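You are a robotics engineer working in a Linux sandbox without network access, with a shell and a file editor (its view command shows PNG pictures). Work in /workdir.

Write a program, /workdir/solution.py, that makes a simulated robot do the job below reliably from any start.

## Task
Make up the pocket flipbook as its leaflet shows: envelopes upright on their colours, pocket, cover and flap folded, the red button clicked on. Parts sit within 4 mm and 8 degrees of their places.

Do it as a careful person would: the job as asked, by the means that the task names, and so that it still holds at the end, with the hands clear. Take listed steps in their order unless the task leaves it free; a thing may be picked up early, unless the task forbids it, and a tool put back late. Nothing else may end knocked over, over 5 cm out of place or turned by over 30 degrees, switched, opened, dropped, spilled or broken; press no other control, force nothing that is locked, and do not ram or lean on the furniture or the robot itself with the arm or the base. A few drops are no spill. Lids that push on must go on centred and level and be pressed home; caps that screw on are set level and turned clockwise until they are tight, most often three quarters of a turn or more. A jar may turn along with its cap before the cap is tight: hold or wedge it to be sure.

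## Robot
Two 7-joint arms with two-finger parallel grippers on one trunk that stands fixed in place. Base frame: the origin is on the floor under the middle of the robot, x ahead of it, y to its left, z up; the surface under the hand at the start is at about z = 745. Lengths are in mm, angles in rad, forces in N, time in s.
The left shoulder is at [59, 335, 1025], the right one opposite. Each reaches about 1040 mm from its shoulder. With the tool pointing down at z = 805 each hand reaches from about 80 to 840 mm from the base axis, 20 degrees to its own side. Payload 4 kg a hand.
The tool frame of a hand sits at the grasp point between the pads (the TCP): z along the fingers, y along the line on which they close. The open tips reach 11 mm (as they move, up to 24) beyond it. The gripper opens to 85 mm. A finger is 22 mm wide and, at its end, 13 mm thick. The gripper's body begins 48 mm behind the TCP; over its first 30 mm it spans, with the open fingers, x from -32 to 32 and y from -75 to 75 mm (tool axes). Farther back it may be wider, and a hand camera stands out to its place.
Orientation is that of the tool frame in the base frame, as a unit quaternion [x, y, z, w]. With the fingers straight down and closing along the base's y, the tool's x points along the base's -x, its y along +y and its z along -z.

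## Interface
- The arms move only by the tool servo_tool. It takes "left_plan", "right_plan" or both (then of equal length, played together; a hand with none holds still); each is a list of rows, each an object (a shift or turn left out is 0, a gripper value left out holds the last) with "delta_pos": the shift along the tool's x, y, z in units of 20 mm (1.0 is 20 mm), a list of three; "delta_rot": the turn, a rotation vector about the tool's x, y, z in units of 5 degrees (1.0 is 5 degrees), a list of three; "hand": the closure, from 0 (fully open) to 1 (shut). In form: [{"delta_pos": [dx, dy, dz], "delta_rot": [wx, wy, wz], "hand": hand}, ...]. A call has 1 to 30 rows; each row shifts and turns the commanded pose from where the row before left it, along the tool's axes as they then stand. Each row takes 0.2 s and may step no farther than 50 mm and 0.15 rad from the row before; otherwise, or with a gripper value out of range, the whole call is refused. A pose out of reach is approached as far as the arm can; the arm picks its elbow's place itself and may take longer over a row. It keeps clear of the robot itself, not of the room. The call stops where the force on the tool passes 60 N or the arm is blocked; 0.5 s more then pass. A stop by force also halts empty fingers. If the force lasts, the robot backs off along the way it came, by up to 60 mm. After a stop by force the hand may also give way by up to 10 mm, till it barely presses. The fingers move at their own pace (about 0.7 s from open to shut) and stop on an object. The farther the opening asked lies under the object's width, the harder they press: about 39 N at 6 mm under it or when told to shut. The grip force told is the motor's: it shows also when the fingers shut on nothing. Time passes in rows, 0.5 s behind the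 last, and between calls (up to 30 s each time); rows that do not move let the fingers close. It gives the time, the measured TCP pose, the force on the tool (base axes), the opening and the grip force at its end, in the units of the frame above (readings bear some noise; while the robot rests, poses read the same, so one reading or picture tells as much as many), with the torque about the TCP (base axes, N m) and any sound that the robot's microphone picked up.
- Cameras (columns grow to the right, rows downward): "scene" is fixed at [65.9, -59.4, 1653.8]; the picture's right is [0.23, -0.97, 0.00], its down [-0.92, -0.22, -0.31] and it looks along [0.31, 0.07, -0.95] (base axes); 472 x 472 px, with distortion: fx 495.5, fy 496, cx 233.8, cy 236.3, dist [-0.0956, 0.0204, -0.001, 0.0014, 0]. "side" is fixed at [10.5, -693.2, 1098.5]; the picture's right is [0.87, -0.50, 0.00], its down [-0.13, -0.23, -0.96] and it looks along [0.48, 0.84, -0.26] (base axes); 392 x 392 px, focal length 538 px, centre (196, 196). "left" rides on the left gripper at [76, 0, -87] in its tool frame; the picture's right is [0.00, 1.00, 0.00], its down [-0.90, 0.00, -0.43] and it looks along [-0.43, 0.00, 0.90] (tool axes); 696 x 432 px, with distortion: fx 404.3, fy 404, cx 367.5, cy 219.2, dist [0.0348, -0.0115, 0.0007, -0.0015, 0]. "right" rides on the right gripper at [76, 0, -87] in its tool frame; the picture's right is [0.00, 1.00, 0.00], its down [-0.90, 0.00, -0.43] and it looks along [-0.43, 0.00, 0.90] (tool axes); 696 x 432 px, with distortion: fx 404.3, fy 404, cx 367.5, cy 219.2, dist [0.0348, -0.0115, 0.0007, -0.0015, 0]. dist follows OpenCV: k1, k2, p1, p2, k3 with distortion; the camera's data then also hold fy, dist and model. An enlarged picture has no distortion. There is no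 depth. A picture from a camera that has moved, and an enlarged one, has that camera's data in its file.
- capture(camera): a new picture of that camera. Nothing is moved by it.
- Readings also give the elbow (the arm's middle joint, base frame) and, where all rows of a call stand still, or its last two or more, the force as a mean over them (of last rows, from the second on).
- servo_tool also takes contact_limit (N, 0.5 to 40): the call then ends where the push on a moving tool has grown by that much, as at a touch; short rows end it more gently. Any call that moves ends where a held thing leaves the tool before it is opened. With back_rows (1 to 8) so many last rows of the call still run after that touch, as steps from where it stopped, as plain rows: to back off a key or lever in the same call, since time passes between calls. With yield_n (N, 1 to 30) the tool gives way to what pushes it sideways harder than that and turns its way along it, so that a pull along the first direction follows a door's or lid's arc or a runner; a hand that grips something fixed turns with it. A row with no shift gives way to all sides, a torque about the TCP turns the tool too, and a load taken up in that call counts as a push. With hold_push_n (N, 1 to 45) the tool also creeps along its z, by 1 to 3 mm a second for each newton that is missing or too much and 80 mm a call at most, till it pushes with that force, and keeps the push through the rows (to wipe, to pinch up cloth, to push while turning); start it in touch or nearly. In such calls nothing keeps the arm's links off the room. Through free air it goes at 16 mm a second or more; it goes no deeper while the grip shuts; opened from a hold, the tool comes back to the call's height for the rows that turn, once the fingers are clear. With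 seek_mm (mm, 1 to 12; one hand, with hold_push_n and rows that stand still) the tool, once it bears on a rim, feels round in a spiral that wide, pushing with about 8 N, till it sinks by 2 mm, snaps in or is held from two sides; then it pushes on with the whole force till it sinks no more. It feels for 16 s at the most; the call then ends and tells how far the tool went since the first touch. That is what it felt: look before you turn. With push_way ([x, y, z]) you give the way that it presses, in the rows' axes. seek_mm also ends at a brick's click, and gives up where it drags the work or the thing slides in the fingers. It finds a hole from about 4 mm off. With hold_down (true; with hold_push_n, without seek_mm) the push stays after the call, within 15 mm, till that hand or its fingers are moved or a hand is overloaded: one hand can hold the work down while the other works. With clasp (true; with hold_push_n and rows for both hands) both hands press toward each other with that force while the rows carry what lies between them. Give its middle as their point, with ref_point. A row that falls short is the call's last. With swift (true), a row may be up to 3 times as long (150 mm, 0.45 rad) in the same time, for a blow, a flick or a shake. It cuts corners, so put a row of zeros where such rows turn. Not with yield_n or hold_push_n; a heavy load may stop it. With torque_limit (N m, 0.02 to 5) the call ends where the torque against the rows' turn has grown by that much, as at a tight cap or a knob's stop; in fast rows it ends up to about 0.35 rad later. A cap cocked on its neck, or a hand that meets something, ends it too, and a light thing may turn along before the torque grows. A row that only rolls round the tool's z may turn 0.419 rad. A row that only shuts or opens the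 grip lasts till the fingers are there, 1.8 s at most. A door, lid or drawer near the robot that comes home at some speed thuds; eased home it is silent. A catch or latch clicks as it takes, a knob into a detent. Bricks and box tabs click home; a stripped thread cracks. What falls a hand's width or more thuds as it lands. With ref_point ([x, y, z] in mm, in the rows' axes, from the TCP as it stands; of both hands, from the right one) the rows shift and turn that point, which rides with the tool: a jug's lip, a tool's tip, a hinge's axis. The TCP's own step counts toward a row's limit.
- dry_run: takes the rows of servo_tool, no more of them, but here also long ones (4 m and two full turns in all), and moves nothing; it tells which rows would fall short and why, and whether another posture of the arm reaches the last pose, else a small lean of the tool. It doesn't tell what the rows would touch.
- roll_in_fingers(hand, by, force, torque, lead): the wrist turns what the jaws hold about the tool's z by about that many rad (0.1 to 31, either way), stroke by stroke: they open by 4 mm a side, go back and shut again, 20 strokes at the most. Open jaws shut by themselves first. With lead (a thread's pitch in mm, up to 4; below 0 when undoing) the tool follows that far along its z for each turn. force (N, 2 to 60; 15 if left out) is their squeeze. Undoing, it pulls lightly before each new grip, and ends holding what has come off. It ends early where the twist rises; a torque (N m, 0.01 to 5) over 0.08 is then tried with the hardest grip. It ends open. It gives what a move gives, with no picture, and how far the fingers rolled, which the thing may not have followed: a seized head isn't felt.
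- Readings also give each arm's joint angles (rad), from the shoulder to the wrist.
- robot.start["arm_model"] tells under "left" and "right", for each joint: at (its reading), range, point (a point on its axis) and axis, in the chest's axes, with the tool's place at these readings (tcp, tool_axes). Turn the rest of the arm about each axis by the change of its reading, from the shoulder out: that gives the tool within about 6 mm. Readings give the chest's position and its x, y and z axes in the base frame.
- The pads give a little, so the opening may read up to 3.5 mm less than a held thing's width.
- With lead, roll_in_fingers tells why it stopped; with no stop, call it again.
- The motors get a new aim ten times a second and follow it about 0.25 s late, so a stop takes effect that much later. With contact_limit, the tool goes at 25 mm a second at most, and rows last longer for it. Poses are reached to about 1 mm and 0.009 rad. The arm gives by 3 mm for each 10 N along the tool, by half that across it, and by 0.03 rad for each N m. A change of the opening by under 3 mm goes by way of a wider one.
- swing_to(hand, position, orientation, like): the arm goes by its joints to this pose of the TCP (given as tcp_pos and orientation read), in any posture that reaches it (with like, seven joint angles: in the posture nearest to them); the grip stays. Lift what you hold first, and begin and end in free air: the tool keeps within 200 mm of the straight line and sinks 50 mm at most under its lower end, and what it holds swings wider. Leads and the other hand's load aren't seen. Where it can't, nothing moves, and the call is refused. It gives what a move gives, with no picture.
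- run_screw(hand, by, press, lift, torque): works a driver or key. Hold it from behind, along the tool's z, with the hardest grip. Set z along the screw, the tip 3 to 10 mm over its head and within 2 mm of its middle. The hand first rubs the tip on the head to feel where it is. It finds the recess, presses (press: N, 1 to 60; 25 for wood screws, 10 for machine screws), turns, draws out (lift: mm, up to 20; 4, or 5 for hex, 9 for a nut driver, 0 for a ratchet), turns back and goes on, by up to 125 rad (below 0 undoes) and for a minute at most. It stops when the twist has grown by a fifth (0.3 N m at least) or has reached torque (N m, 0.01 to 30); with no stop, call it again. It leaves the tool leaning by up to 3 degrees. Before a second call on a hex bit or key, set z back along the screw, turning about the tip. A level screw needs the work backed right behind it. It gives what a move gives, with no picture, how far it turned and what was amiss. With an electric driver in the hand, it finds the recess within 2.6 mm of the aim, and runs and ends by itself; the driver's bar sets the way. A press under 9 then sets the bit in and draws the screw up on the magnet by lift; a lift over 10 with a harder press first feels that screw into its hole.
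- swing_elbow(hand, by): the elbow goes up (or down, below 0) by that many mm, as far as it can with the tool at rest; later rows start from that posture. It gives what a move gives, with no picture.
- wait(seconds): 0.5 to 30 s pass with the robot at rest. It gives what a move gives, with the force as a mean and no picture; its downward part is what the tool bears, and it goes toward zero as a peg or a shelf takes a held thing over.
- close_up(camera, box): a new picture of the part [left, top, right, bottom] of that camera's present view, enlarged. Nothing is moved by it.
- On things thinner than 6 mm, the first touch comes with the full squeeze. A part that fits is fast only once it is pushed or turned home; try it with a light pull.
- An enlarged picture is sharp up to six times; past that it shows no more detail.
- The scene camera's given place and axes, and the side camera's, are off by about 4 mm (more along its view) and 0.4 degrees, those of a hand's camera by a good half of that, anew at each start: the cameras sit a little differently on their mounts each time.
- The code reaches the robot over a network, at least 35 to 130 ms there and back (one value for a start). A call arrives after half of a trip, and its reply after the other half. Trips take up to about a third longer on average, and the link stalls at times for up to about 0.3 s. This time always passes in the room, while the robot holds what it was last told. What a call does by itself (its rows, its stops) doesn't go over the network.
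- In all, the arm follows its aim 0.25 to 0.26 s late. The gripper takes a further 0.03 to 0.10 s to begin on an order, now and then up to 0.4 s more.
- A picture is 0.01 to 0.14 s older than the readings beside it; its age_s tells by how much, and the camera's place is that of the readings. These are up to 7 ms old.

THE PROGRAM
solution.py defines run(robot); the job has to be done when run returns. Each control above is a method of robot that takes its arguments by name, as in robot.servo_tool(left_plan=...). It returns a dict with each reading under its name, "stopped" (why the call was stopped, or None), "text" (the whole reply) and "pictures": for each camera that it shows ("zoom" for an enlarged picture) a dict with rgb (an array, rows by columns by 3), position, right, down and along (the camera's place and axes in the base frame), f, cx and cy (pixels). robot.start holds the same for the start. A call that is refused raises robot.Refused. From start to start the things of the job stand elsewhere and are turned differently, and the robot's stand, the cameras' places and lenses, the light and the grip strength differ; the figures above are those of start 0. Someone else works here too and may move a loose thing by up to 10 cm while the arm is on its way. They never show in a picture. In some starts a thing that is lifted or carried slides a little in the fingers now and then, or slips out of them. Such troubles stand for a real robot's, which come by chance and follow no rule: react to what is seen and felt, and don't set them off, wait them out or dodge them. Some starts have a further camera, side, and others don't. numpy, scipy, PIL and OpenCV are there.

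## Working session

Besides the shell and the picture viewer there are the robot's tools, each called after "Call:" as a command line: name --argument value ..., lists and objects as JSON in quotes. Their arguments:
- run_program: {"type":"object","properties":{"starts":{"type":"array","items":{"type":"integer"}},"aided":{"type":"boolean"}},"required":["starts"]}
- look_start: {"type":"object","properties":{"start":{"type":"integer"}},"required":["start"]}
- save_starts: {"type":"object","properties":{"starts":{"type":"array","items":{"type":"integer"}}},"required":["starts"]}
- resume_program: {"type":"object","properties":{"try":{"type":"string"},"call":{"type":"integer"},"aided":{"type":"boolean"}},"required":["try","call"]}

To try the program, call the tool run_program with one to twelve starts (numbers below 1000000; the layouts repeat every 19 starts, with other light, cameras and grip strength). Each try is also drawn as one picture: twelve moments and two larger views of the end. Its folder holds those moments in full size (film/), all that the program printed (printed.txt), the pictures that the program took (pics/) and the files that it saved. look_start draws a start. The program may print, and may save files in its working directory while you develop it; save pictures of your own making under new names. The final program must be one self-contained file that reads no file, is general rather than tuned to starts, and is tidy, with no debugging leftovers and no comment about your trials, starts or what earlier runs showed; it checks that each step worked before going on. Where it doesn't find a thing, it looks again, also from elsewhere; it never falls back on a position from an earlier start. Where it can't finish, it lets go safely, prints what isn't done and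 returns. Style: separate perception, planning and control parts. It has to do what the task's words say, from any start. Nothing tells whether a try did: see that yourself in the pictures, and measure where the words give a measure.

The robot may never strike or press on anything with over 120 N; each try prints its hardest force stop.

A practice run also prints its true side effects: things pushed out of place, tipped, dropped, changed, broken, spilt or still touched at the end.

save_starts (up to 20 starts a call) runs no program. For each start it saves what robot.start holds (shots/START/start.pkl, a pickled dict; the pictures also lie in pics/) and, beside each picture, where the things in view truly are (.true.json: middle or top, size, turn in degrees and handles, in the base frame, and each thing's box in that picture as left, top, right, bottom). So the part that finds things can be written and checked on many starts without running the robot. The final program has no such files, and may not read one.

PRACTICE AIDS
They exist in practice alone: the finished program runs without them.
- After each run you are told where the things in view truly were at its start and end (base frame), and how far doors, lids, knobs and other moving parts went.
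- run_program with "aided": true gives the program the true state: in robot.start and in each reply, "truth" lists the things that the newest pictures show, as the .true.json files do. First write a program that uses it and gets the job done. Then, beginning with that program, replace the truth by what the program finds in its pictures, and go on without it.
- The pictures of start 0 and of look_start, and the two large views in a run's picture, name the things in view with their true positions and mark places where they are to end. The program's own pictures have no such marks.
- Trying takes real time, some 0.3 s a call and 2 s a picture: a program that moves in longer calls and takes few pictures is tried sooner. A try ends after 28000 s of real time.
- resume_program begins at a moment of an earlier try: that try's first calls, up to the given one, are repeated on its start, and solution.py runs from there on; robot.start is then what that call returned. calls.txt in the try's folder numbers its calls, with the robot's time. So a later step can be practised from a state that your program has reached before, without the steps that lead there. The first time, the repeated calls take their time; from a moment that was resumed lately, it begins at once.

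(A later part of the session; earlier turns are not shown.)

```bash
cd /workdir; ls runs/119_start272
```

```text
run 059: gusset squaring in (final 56..72), cover overdrive 98 lands 73..97 OK. cream fallen on book NOT seen (paleness), false positive on blue patch
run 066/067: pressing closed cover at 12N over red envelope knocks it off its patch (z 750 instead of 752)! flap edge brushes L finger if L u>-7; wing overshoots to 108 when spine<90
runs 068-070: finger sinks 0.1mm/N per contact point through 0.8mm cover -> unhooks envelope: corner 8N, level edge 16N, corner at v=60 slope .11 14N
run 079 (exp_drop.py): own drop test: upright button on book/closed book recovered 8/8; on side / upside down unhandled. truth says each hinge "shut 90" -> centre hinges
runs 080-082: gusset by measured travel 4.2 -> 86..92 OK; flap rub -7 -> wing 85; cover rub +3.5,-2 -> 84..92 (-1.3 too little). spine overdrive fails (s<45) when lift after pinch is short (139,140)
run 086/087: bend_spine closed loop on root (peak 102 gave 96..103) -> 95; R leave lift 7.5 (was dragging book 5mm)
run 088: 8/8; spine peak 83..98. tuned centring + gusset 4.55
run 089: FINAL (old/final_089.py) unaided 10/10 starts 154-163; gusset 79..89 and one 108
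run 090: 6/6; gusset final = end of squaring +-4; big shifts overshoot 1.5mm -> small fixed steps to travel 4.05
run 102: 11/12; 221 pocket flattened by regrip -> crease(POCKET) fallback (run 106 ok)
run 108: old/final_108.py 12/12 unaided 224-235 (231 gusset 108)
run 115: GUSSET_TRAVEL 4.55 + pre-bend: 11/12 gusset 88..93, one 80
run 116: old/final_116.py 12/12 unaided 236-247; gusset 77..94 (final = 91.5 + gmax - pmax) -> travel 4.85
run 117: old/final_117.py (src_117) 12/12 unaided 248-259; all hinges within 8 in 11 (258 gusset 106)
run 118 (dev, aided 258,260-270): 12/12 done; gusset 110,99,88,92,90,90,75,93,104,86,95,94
calls.txt
film
film.png
pics
printed.txt
solution.py
```

```bash
cd /workdir && for d in runs/119_*; do echo "$d: $(cat $d/printed.txt | tr '\n' ' ' | cut -c1-200) calls=$(wc -l < $d/calls.txt) $(tail -1 $d/calls.txt | cut -c1-60)"; done; grep -l -i "left the tool\|leaves the tool\|slip" runs/*/calls.txt | tail -30; head -5 runs/119_start272/calls.txt
```

```text
runs/119_start271: The flipbook is made up.  calls=291 291 552.5 s swing_to
runs/119_start272: The flipbook is made up.  calls=299 299 577.6 s swing_to
runs/119_start273: The flipbook is made up.  calls=289 289 547.3 s swing_to
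runs/119_start274: The flipbook is made up.  calls=324 324 664.2 s swing_to
runs/119_start275: The flipbook is made up.  calls=293 293 572.2 s swing_to
runs/119_start276: The flipbook is made up.  calls=323 323 626.5 s swing_to
runs/119_start277: The flipbook is made up.  calls=338 338 717.9 s swing_to
runs/119_start278: The flipbook is made up.  calls=281 281 554.2 s swing_to
runs/119_start279: The flipbook is made up.  calls=315 315 663.2 s swing_to
runs/119_start280: The flipbook is made up.  calls=308 308 629.4 s swing_to
runs/119_start281: The flipbook is made up.  calls=311 311 622.6 s swing_to
runs/119_start282: The flipbook is made up.  calls=308 308 604.5 s swing_to
1 3.0 s swing_to
2 8.4 s swing_to
3 8.5 s capture
4 14.4 s swing_to
5 14.5 s capture
```

View /workdir/runs/119_start272/film.png

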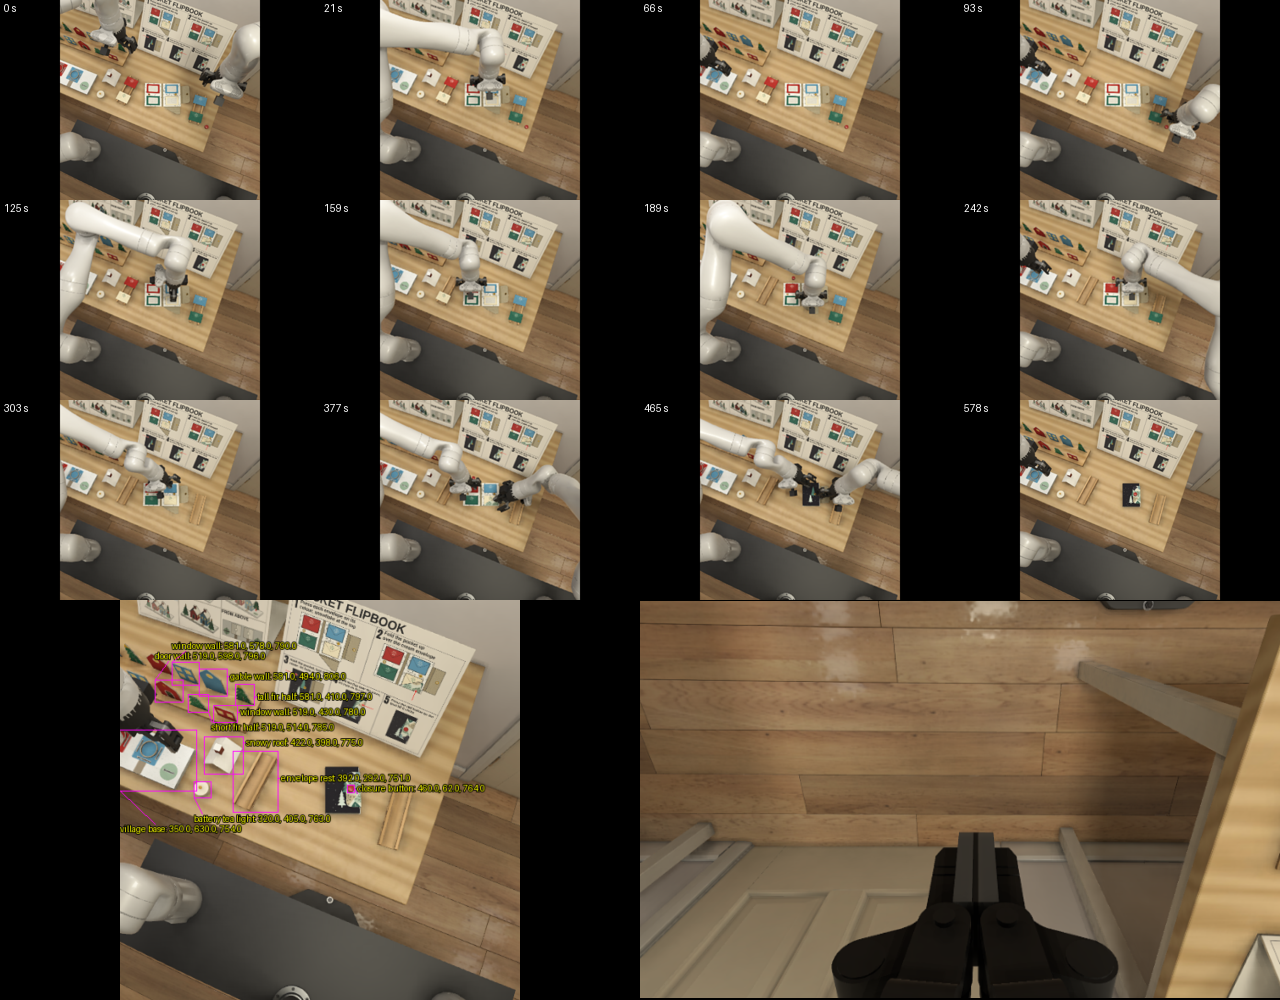

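```bash
cd /workdir && cat src/f_job.py
```

```text
class Job:
    """The leaflet's steps."""

    def __init__(self, robot):
        self.room = Room()
        self.body = Body(robot, self.room)
        self.finder = Finder(robot, self.body, self.room)
        self.eyes, self.planner = self.finder.eyes, self.body.planner
        self.left, self.right = self.body.arms.values()
        self.goal, self.flap_azimuth = None, None
        self.carrier, self.taken_at, self.span = None, None, None

    @property
    def book(self):
        return self.finder.book

    def steps(self):
        return [("finding the parts", self.finder.survey), ("making room", self.make_room),
                *[("the " + LABELS[colour], partial(self.put_envelope, colour)) for colour in COLOURS],
                ("the pocket", self.fold_pocket), ("the cover", self.fold_cover), ("the flap", self.fold_flap),
                ("the button", self.put_button), ("the last check", self.inspect)]

    def let_go(self):
        """Put back what is carried, and take both hands away."""
        if self.carrier:
            with suppress(Failed):
                self.body.approach(self.carrier, self.taken_at, None)
            self.carrier.touch(-100 * UP, 2, 4)
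            self.release()
        for arm in (self.left, self.right):
            self.body.rise(arm, 70)
        for arm in (self.left, self.right):
            self.body.park(arm)

    # ---------------------------------------------------------------- taking things

    def reach_for(self, name, plan, hands=HANDS):
        """Bring a hand over a thing and see it from there. plan(thing) gives (hand, grip, span, later poses)."""
        for slack in (0, 0, 2, 4, 6, 8):
            guess = self.finder.things[name]
            hand, grip, span, later = plan(guess)
            arm = self.body.make_way(hand, hands)
            self.body.travel(arm, [backed(grip, 75), grip, *later], span + GRIP_PLAY)
            if not self.finder.see(name, self.eyes.view(hand)):
                self.finder.find(name, hands)
                continue
            thing = self.finder.things[name]
            if thing.near(guess, 4 + slack if name in self.finder.lifted else 12, 15, 4 + slack):
                return arm, thing.pose(guess.local_pose(grip)), span
        raise Failed(f"the hand did not get over the {LABELS[name]}")

    def take(self, name, arm, grip, span):
        """Come down to a grip, close the fingers and lift; True if they then hold the thing."""
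        arm.go(backed(grip, 22), step=25)
        if not self.finder.still_there(name, self.eyes.view(arm.name)):
            return False
        if name == "button":
            self.close_on_button(arm, grip)
        else:
            grip = self.close_on_envelope(arm, grip, span, 3 * (name in self.finder.lifted))
        self.finder.lifted.add(name)
        if arm.holds(span) and not arm.shift(22 * UP, step=8) and arm.holds(span):
            self.carrier, self.taken_at, self.span = arm, grip, span
            return True
        arm.grip(span + GRIP_PLAY)
        self.planner.balked.append(grip)
        return False

    def close_on_button(self, arm, grip):
        if not arm.go(grip, step=5, contact_limit=3):
            arm.settle(grip)
            arm.grip(0)

    def close_on_envelope(self, arm, grip, span, doubt):
        """Close at a grip, or deeper by `doubt` if there is room; gives the grip that it came to.

        Where the ground is in the way, the fingers skim it and squeeze gently, lest they climb the envelope.
        One of them then holds the book down while the other peels the envelope off.
        """
        growth = tip_reach(span) - tip_reach(arm.width)
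        if not arm.go(backed(grip, -doubt - growth), step=5, contact_limit=2.5):
            grip = backed(grip, -doubt / 2)
            arm.settle(grip)
            arm.grip(span - 4)
        elif (grip[0] - arm.pos) @ grip[1][:, 2] + growth < 7:
            arm.level()
            arm.go(backed((arm.aim, arm.aim_rot), growth - 0.3))
            arm.grip(span - 3)
            if arm.holds(span):
                arm.rock(np.sign((self.book.at([-45, 0, 0]) - arm.pos) @ arm.rot[:, 1]), 9, turn_step=0.03)
        return grip

    def still_carried(self, name):
        """Whether the thing is still between the fingers; if not, it is expected under the hand."""
        arm = self.carrier
        if not arm.holds(self.span):
            turned = Rotation.from_matrix(arm.rot @ self.taken_at[1].T).as_euler("zyx", degrees=True)[0]
            self.finder.things[name] = Frame(*arm.pos[:2], self.finder.things[name].yaw + turned, 30)
            self.carrier = None
        return bool(self.carrier)

    def release(self, play=GRIP_PLAY):
        self.carrier.grip(self.span + play)
        self.body.rise(self.carrier)
        self.carrier = None

    # ---------------------------------------------------------------- making room

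    def make_room(self, insist=False):
        """Put the book and the button where both hands can get at them. A hemmed-in button waits, unless it can't."""
        if not self.goal or self.goal.offset(self.book)[0] > 20:
            self.goal, self.flap_azimuth = self.planner.book_place(self.book)
        for _ in range(8):
            book, button = self.book, self.finder.things["button"]
            place = self.planner.button_place(button, book, self.goal, self.flap_azimuth)
            if place and (insist or button.height or self.staging_grip(button, place)[0] < 10):
                self.move_button(place)
            elif not place and self.planner.worth_sliding(book, self.goal, self.flap_azimuth):
                self.slide_book(self.goal)
                self.finder.find_book()
                if book.near(self.book, 3, 1.5):
                    self.goal = self.book
            else:
                return

    def staging_grip(self, button, place):
        if self.finder.shut:
            return self.planner.button_grip(["right"], [button, place], 0, closed_book_blocks(self.book),
                                            self.body.beside(self.right))
        waiting = [thing for thing in self.finder.things.values() if thing.height == REST_TOP]
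        return self.planner.button_grip(HANDS, [button, place], 0,
                                        open_book_blocks(self.book) + envelope_blocks(waiting))

    def move_button(self, place, hands=HANDS):
        def plan(button):
            _, hand, azimuth = self.staging_grip(button, place)
            grip, goal = (over_button(frame.origin, azimuth, 0) for frame in (button, place))
            return hand, grip, BUTTON_WIDTH, [goal]

        arm, grip, span = self.reach_for("button", plan, hands)
        if self.take("button", arm, grip, span):
            goal = place.origin + grip[0] - self.finder.things["button"].origin, grip[1]
            arm.follow([raised(grip, 28), raised(goal, 28), raised(goal, 6)], step=20)
            if self.still_carried("button"):
                arm.touch(-14 * UP, 2)
                self.release()
                self.finder.things["button"] = place
        self.finder.find("button", hands)

    def slide_book(self, goal):
        """Drag the book along the table with two fingertips on its back."""
        book = self.book
        hand, grip = self.planner.slide_grip(book, goal)
        arm = self.body.make_way(hand)
        self.body.approach(arm, book.pose(grip), FULL_OPEN, [goal.pose(grip)], above=22)
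        self.finder.see_book(self.eyes.view(hand))
        if book.offset(self.book)[0] < 5 and arm.touch(-28 * UP, 2):
            drag, turned = goal.at(grip[0]) - book.at(grip[0]), wrap(goal.yaw - book.yaw)
            lag, turn_lag = 1.5 * drag / max(1, np.linalg.norm(drag)), np.clip(1.5 * turned, -3.5, 3.5)
            arm.level()
            arm.press(6, along=[drag + lag], turned=turned + turn_lag)
            self.finder.book = goal
        self.body.rise(arm)

    # ---------------------------------------------------------------- the envelopes

    def put_envelope(self, colour):
        def plan(envelope):
            target, ground = self.finder.slot(colour), self.finder.ground(colour)
            hand, grip, span = self.planner.envelope_grip(envelope, target, ground, self.may_cling(envelope))
            return hand, envelope.pose(grip), span, [target.pose(grip)]

        missed = False
        for _ in range(12):
            arm, *grip = self.reach_for(colour, plan)
            laid = self.finder.things[colour].near(self.finder.slot(colour), 2.5, 4, 3)
            if not laid and missed and self.drag_envelope(arm, colour):
                missed = False
            elif not laid:
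                missed = not self.take(colour, arm, *grip)
                laid = not missed and self.lay_envelope(arm, colour)
            if laid and self.press_envelope(arm, colour):
                return
        raise Failed(f"the {LABELS[colour]} did not come to lie on its colour")

    def may_cling(self, envelope):
        return any(envelope.offset(self.finder.slot(colour))[0] < 25 for colour in COLOURS)

    def drag_envelope(self, arm, colour):
        """Draw a fallen envelope out into the open with the shut fingers; False if there is no way for it."""
        envelope = self.finder.things[colour]
        shift = self.planner.drag(envelope, self.finder.ground(colour))
        if shift is None or colour not in self.finder.lifted or self.may_cling(envelope):
            return False
        arm.grip(0)
        arm.go(tips_at(envelope.origin + 14 * UP, arm.aim_rot), step=15)
        if arm.touch(-20 * UP, 1.5):
            arm.press(3, along=[shift])
            self.finder.things[colour] = Frame(*(envelope.origin + shift)[:2], envelope.yaw)
        self.body.rise(arm)
        return True

    def lay_envelope(self, arm, colour):
        """Carry an envelope to its colour and let it down; True if that was done."""
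        def in_hand(points):
            return arm.pos + (points - grip[0]) @ grip[1] @ arm.rot.T

        grip = self.finder.things[colour].local_pose(self.taken_at)
        lookout = self.book.moved(*(31 * grip[1][:2, 0] - [45, 0]), 0, 35).pose(grip)
        for pose in (lookout, raised(lookout, 50)):
            arm.go(pose, step=25)
            if not self.still_carried(colour):
                return False
            view = self.eyes.view(arm.name)
            view.hide(in_hand(box_points((-31, 31), (-25, 25), (0, 3), 4)), 4)
            if self.finder.see_book(view):
                break
        position, axes = self.finder.slot(colour).pose(grip)
        arm.follow([(position + 32 * UP, axes), (position + 13 * UP, axes)], step=20)
        snowflake = find_snowflake(self.eyes.view(arm.name), colour, in_hand(SNOWFLAKE), 14)
        if not self.still_carried(colour):
            return False
        slid = np.zeros(3) if snowflake is None else snowflake - in_hand(SNOWFLAKE)
        arm.settle((position - slid + 8 * UP, axes), step=10)
        arm.touch(-15 * UP, 2)
        self.release(7)
        self.finder.things[colour] = self.finder.slot(colour)
        return True

    def envelope_offset(self, colour, view):
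        """How far the snowflake lies from where it belongs."""
        wanted = self.finder.slot(colour).at(SNOWFLAKE)
        snowflake = find_snowflake(view, colour, wanted, 12)
        return np.inf if snowflake is None else np.linalg.norm(snowflake - wanted)

    def press_envelope(self, arm, colour):
        view = self.eyes.view(arm.name)
        self.finder.see_book(view)
        if self.envelope_offset(colour, view) > 2.7:
            return False
        arm.grip(0)
        arm.go(tips_at(self.finder.slot(colour).at([0, 0, 10]), arm.aim_rot), step=15)
        arm.touch(-16 * UP, 3)
        arm.press(9)
        self.body.rise(arm)
        return True

    # ---------------------------------------------------------------- the folds

    def way(self, poses):
        return [self.book.pose(pose) for pose in poses]

    def fold_pocket(self):
        """The left hand holds the book; the right one folds the pocket and keeps it down."""
        for _ in range(3):
            self.finder.find("button")
            self.finder.find_book()
            self.make_room(insist=True)
            self.body.approach(self.body.make_way("left"), self.book.pose(BOOK_HOLD), 0, above=12)
            if self.envelope_offset("cream", self.eyes.view("left")) < 6:
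                self.left.hold(22, 20)
                self.sweep_pocket()
                self.left.shift(10 * UP, step=2)
                for view in self.finder.views_of_book(["left"]):
                    if self.finder.see_book(view) and shows_pocket_folded(view, self.book):
                        return
            self.let_go()
        raise Failed("the pocket did not fold over")

    def sweep_pocket(self):
        """Stand the pocket and its gusset up, and push it over. One that lies too flat is creased first."""
        right = self.right
        if not self.lift_pocket():
            self.crease(right, POCKET, POCKET_CREASE, 24, (8, 65), [POCKET_HOLD, FLAP_HOLD])
            self.lift_pocket()
        right.follow(self.way(POCKET_STAND), step=5)
        self.square_gusset()
        right.follow(self.way(POCKET_SWEEP), step=5)
        right.hold(22)

    def lift_pocket(self):
        """Lift the pocket's edge with the side of a fingertip; True if the edge was felt and led it along its arc."""
        book, right = self.book, self.right
        self.body.approach(right, book.pose(POCKET_START), 0, self.way([POCKET_HOLD, FLAP_HOLD]))
        right.settle(book.pose(POCKET_START), step=4)
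        if not right.touch(16 * book.v, 2, 1):
            return False
        edge = right.pos
        right.press(2.5, book.v, POCKET.arc(20, 50, 3) @ book.rot.T, lead=2)
        return 8.7 < (right.pos - edge) @ book.v < 16

    def square_gusset(self):
        """Bear on the foot of the upright pocket, and draw it up and in till the gusset under it stands upright.

        The last stretch is made by tilting the hand, which moves its tip in finer steps than shifting it does.
        """
        def reached():
            return (right.pos + tip_reach(0) * right.rot[:, 2] - self.left.pos) @ inward

        right, inward = self.right, self.book.v
        right.touch(-6 * UP, 1.5, 1)
        right.press(7, inward, lead=7)
        upright = reached() + GUSSET_TRAVEL
        for lift in (2, 1.2, 0.7, 0.5, 0.5):
            if upright - reached() > 3.2:
                right.press(7, inward, [lift * UP], step=1, lead=0)
        for _ in range(14):
            if (missing := upright - reached()) > 1.4:
                right.shift(0.4 * inward + 0.13 * missing * UP)
        for _ in range(9):
            if (missing := upright - reached()) > 0.3:
                tilt = turn(self.book.u, np.degrees(min(missing, 0.9) / tip_reach(0)))
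                right.go((right.aim - 0.45 * inward, tilt @ right.aim_rot))

    def crease(self, arm, fold, pose, opening, angles, later):
        """Slide a fingertip along the table to a panel's edge and lift the edge, so that the panel stays raised."""
        book = self.book
        self.body.approach(arm, book.pose(pose), opening, self.way(later))
        arm.touch(-14 * UP, 1.5)
        inward = -book.rot @ fold.out
        arm.press(1.5, along=[(10 + 0.14 * fold.point(0, angles[0], fold.length, 0)[2]) * inward], step=2, lead=0)
        arm.press(2.5, inward, fold.arc(*angles, 8) @ book.rot.T, step=fold.length / 14, lead=1)

    def land(self, arm, fold, way, force, height, rubs, centring):
        """Lay a raised panel on the pin with the shut fingers; True once their tips have sunk to a height.

        A panel that stays on top of the pin is rubbed inward by each of `rubs` in turn, and at last let up again.
        """
        inward = -self.book.rot @ fold.out
        arm.follow(way, step=2.5, contact_limit=3)
        arm.aim_rot = way[-1][1]
        arm.press(force, lead=6)
        start = arm.pos
        for rub in rubs:
            if arm.tip[2] > TABLE + height:
                arm.press(force, along=[1.2 * (rub - (arm.pos - start) @ inward) * inward], step=0.4, lead=1)
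        if arm.tip[2] < TABLE + height:
            for distance in centring:
                arm.rub(force, inward, distance)
            return True
        arm.follow(way[-3::-1], step=3)
        return False

    def fold_cover(self):
        """The left hand stands the cover and its spine up, lays the cover on the pin and keeps it down."""
        left, right = self.left, self.right
        self.pinch_cover()
        self.bend_spine()
        right.shift(12 * UP, step=3)
        right.go(self.book.pose(raised(POCKET_TIP_HOLD, 8)), step=4)
        right.hold(14)
        left.grip(40)
        left.go(backed((left.aim, left.aim_rot), 46), step=10)
        left.follow(self.way(COVER_ROUND), step=12, width=0)
        left.trim()
        left.follow(self.way(COVER_SWEEP), step=5, contact_limit=2.5)
        right.shift(7.5 * UP, step=2)
        right.follow(self.way(POCKET_LEAVE), step=4)
        right.hold(14, 24)
        way = self.way(COVER_LAND)
        if not any(self.land(left, COVER, way, 7, SHUT_COVER + 1, COVER_RUBS, COVER_CENTRING) for _ in range(3)):
            raise Failed("the cover's hole did not go on the stud")
        left.press(COVER_PRESS, stay=True)

    def bend_spine(self):
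        """Carry the pinched cover round till its root, as the hand measures it, has stood the spine upright."""
        left, book = self.left, self.book
        lift = left.pos[2] - book.pose(COVER_RAISE[-1])[0][2]
        *rising, relaxed = (raised(pose, lift) for pose in self.way(SPINE_BEND))
        left.follow(rising, step=3)
        for _ in range(6):
            missing = (book.at(SPINE_PEAK) - left.pos - left.rot @ PINCHED_ROOT) @ book.u
            if missing > 0.5:
                left.shift(min(2, 0.7 * missing) * book.u, step=1)
        left.go(relaxed, step=3)

    def pinch_cover(self):
        """Get a finger under the cover, raise it, and take it between the fingers."""
        left = self.left
        for _ in range(3):
            if self.finder.cover_angle < 15:
                self.crease(left, COVER, COVER_CREASE, 64, (self.finder.cover_angle, 74), [COVER_FORK, COVER_HOLD])
                left.shift(10 * self.book.rot @ COVER.along(70), step=4)
            else:
                self.body.approach(left, self.book.pose(COVER_RETURN[0]), 50, self.way([COVER_FORK, COVER_HOLD]))
            left.follow(self.way(COVER_RETURN), step=15, width=50)
            left.trim()
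            left.follow(self.way(COVER_RAISE), step=5, contact_limit=5)
            left.trim()
            left.grip(0)
            if left.width > 3:
                return
            self.body.rise(left, 100)
            any(map(self.finder.see_book, self.finder.views_of_book(["left"])))
        raise Failed("the cover did not come between the fingers")

    def fold_flap(self):
        """The right hand stands the flap and its wing up, lays the flap on the pin and keeps it down."""
        right, sweep = self.right, flap_sweep(self.flap_azimuth)
        for _ in range(4):
            flap_is_down = right.tip[2] < TABLE + 11
            right.shift(10 * UP, step=3)
            self.follow_pin()
            if flap_is_down:
                self.crease(right, FLAP, FLAP_CREASE, 44, (8, 72), [FLAP_UPRIGHT])
            else:
                self.body.approach(right, self.book.pose(FLAP_CREASE), 44, self.way([FLAP_UPRIGHT]), above=4)
            self.square_wing()
            self.follow_pin()
            self.body.approach(right, self.book.pose(sweep[0]), 0, self.way(sweep[1:]))
            right.settle(self.book.pose(sweep[0]), step=10)
            way = self.way(flap_landing(self.flap_azimuth))
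            if self.land(right, FLAP, way, 6, SHUT_FLAP + 2.5, FLAP_RUBS, FLAP_CENTRING) \
                    and shows_book_shut(self.eyes.view("left"), self.book):
                right.press(8, stay=True)
                self.left.shift(12 * UP, step=3)
                self.finder.shut = True
                return
        raise Failed("the flap's hole did not go on the stud")

    def square_wing(self):
        """Bear on the foot of the raised flap, and carry it round till the wing stands upright."""
        right, book = self.right, self.book
        right.go(book.pose(FLAP_FOOT), step=4)
        right.touch(-6 * UP, 1.5, 1)
        right.press(3, -book.u, FLAP.arc(12, 90, 10, FLAP.strip) @ book.rot.T, step=2, lead=7)
        right.shift(10 * book.u, step=4)
        self.body.rise(right)

    def follow_pin(self):
        """Look at the pin, and take the book to have shifted with it."""
        near = self.book.at(PIN)
        for pose in (None, *self.way(PIN_LOOKS)):
            if pose:
                self.body.travel(self.right, [pose], 50)
            pin = find_pin(self.eyes.view("right" if pose else "left", near), near, 10)
            if pin is not None:
                self.finder.book = Frame(*(self.book.origin + pin - near)[:2], self.book.yaw)
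                return
        raise Failed("the stud does not show")

    # ---------------------------------------------------------------- the button

    def put_button(self):
        def plan(button):
            press = self.book.pose(button_press(self.flap_azimuth))
            cost, hand, azimuth = self.planner.button_grip(
                ["left"], [button], BUTTON_LEAN, closed_book_blocks(self.book), self.body.beside(self.left), press)
            if cost > 28:
                raise Failed("the left hand has no room at the button")
            return hand, over_button(button.origin, azimuth, BUTTON_LEAN), BUTTON_WIDTH, [press]

        for _ in range(6):
            try:
                left, grip, span = self.reach_for("button", plan, ["left"])
            except Failed:
                self.fetch_button()
                continue
            foot = grip[1].T @ (self.finder.things["button"].origin - grip[0])
            if self.take("button", left, grip, span) and self.click_button(foot * [1, 0, 1]):
                self.release()
                return
        raise Failed("the button did not click on")

    def fetch_button(self):
        """The left hand keeps the cover down, while the right one leaves the flap to move a button that it hid."""
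        def carrying(place):
            return self.staging_grip(button, place)[0] if self.book.local(place.origin)[1] < 0 else np.inf

        self.body.approach(self.left, self.book.pose(COVER_HOLD), 0)
        self.left.hold(COVER_PRESS)
        self.right.follow(self.way(flap_landing(self.flap_azimuth)[-3::-1]), step=3)
        self.finder.find("button", ["right"])
        button = self.finder.things["button"]
        if place := self.planner.button_place(button, self.book, self.book, self.flap_azimuth, carrying):
            self.move_button(place, ["right"])
        self.fold_flap()

    def click_button(self, foot):
        """Carry the button, whose foot is at a point of the tool's axes, to the pin and press it on."""
        left, press = self.left, self.book.pose(button_press(self.flap_azimuth))
        self.body.travel(left, [raised(press, 45), press])
        for height in (25, 32, 20, 28):
            left.settle(raised(press, height), step=10)
            if not self.still_carried("button"):
                return False
            near, position = self.book.at(PIN), left.pos + left.rot @ foot
            view = self.eyes.view("left", near + 8 * UP, 35)
            view.free[:] = 1
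            pin = find_pin(view, near, 10)
            button = measure_button(view, Frame(*position[:2], 0, position[2] - TABLE), held=True)
            if pin is not None and button:
                foot = left.rot.T @ (button.origin - left.pos)
                if self.feel_for_pin((np.r_[pin[:2], TABLE + PIN[2] + 3] - press[1] @ foot, press[1]), foot):
                    return True
        raise Failed("the button did not find the stud")

    def feel_for_pin(self, start, foot):
        """Let the button down at one spot after another round a pose, and press where it sinks; True at the click."""
        left, misses = self.left, []
        left.clicked = False
        while len(misses) < 8 and left.holds(self.span):
            left.settle((start[0] + likeliest_offset(misses), start[1]), step=5)
            left.touch(-14 * UP, 2.5, 1)
            reached = left.pos + left.rot @ foot
            if left.clicked or reached[2] < TABLE + PIN[2] - 0.6:
                left.press(10, lead=8)
                if left.clicked:
                    return True
            misses.append((reached - start[0] - start[1] @ foot) * [1, 1, 0])
            left.go((np.r_[left.aim[:2], start[0][2]], start[1]), step=3)
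        return False

    def inspect(self):
        """With the hands off, see that the book stays shut and the button on its pin."""
        self.let_go()
        seat = self.book.moved(*PIN[:2], 0, BUTTON_SEAT)
        for view in self.finder.views_of_book(HANDS):
            button = measure_button(view, seat)
            if button and button.offset(seat)[0] < 10 and shows_book_shut(view, self.book):
                return self.let_go()
        raise Failed("the book does not show shut and buttoned")


def run(robot):
    job = Job(robot)
    steps = job.steps()
    for done, (_, step) in enumerate(steps):
        try:
            step()
        except (Failed, robot.Refused) as error:
            print(f"Stopped, as {error}. Not done: {', '.join(name for name, _ in steps[done:])}.")
            with suppress(Failed, robot.Refused):
                job.let_go()
            return
    print("The flipbook is made up.")
```

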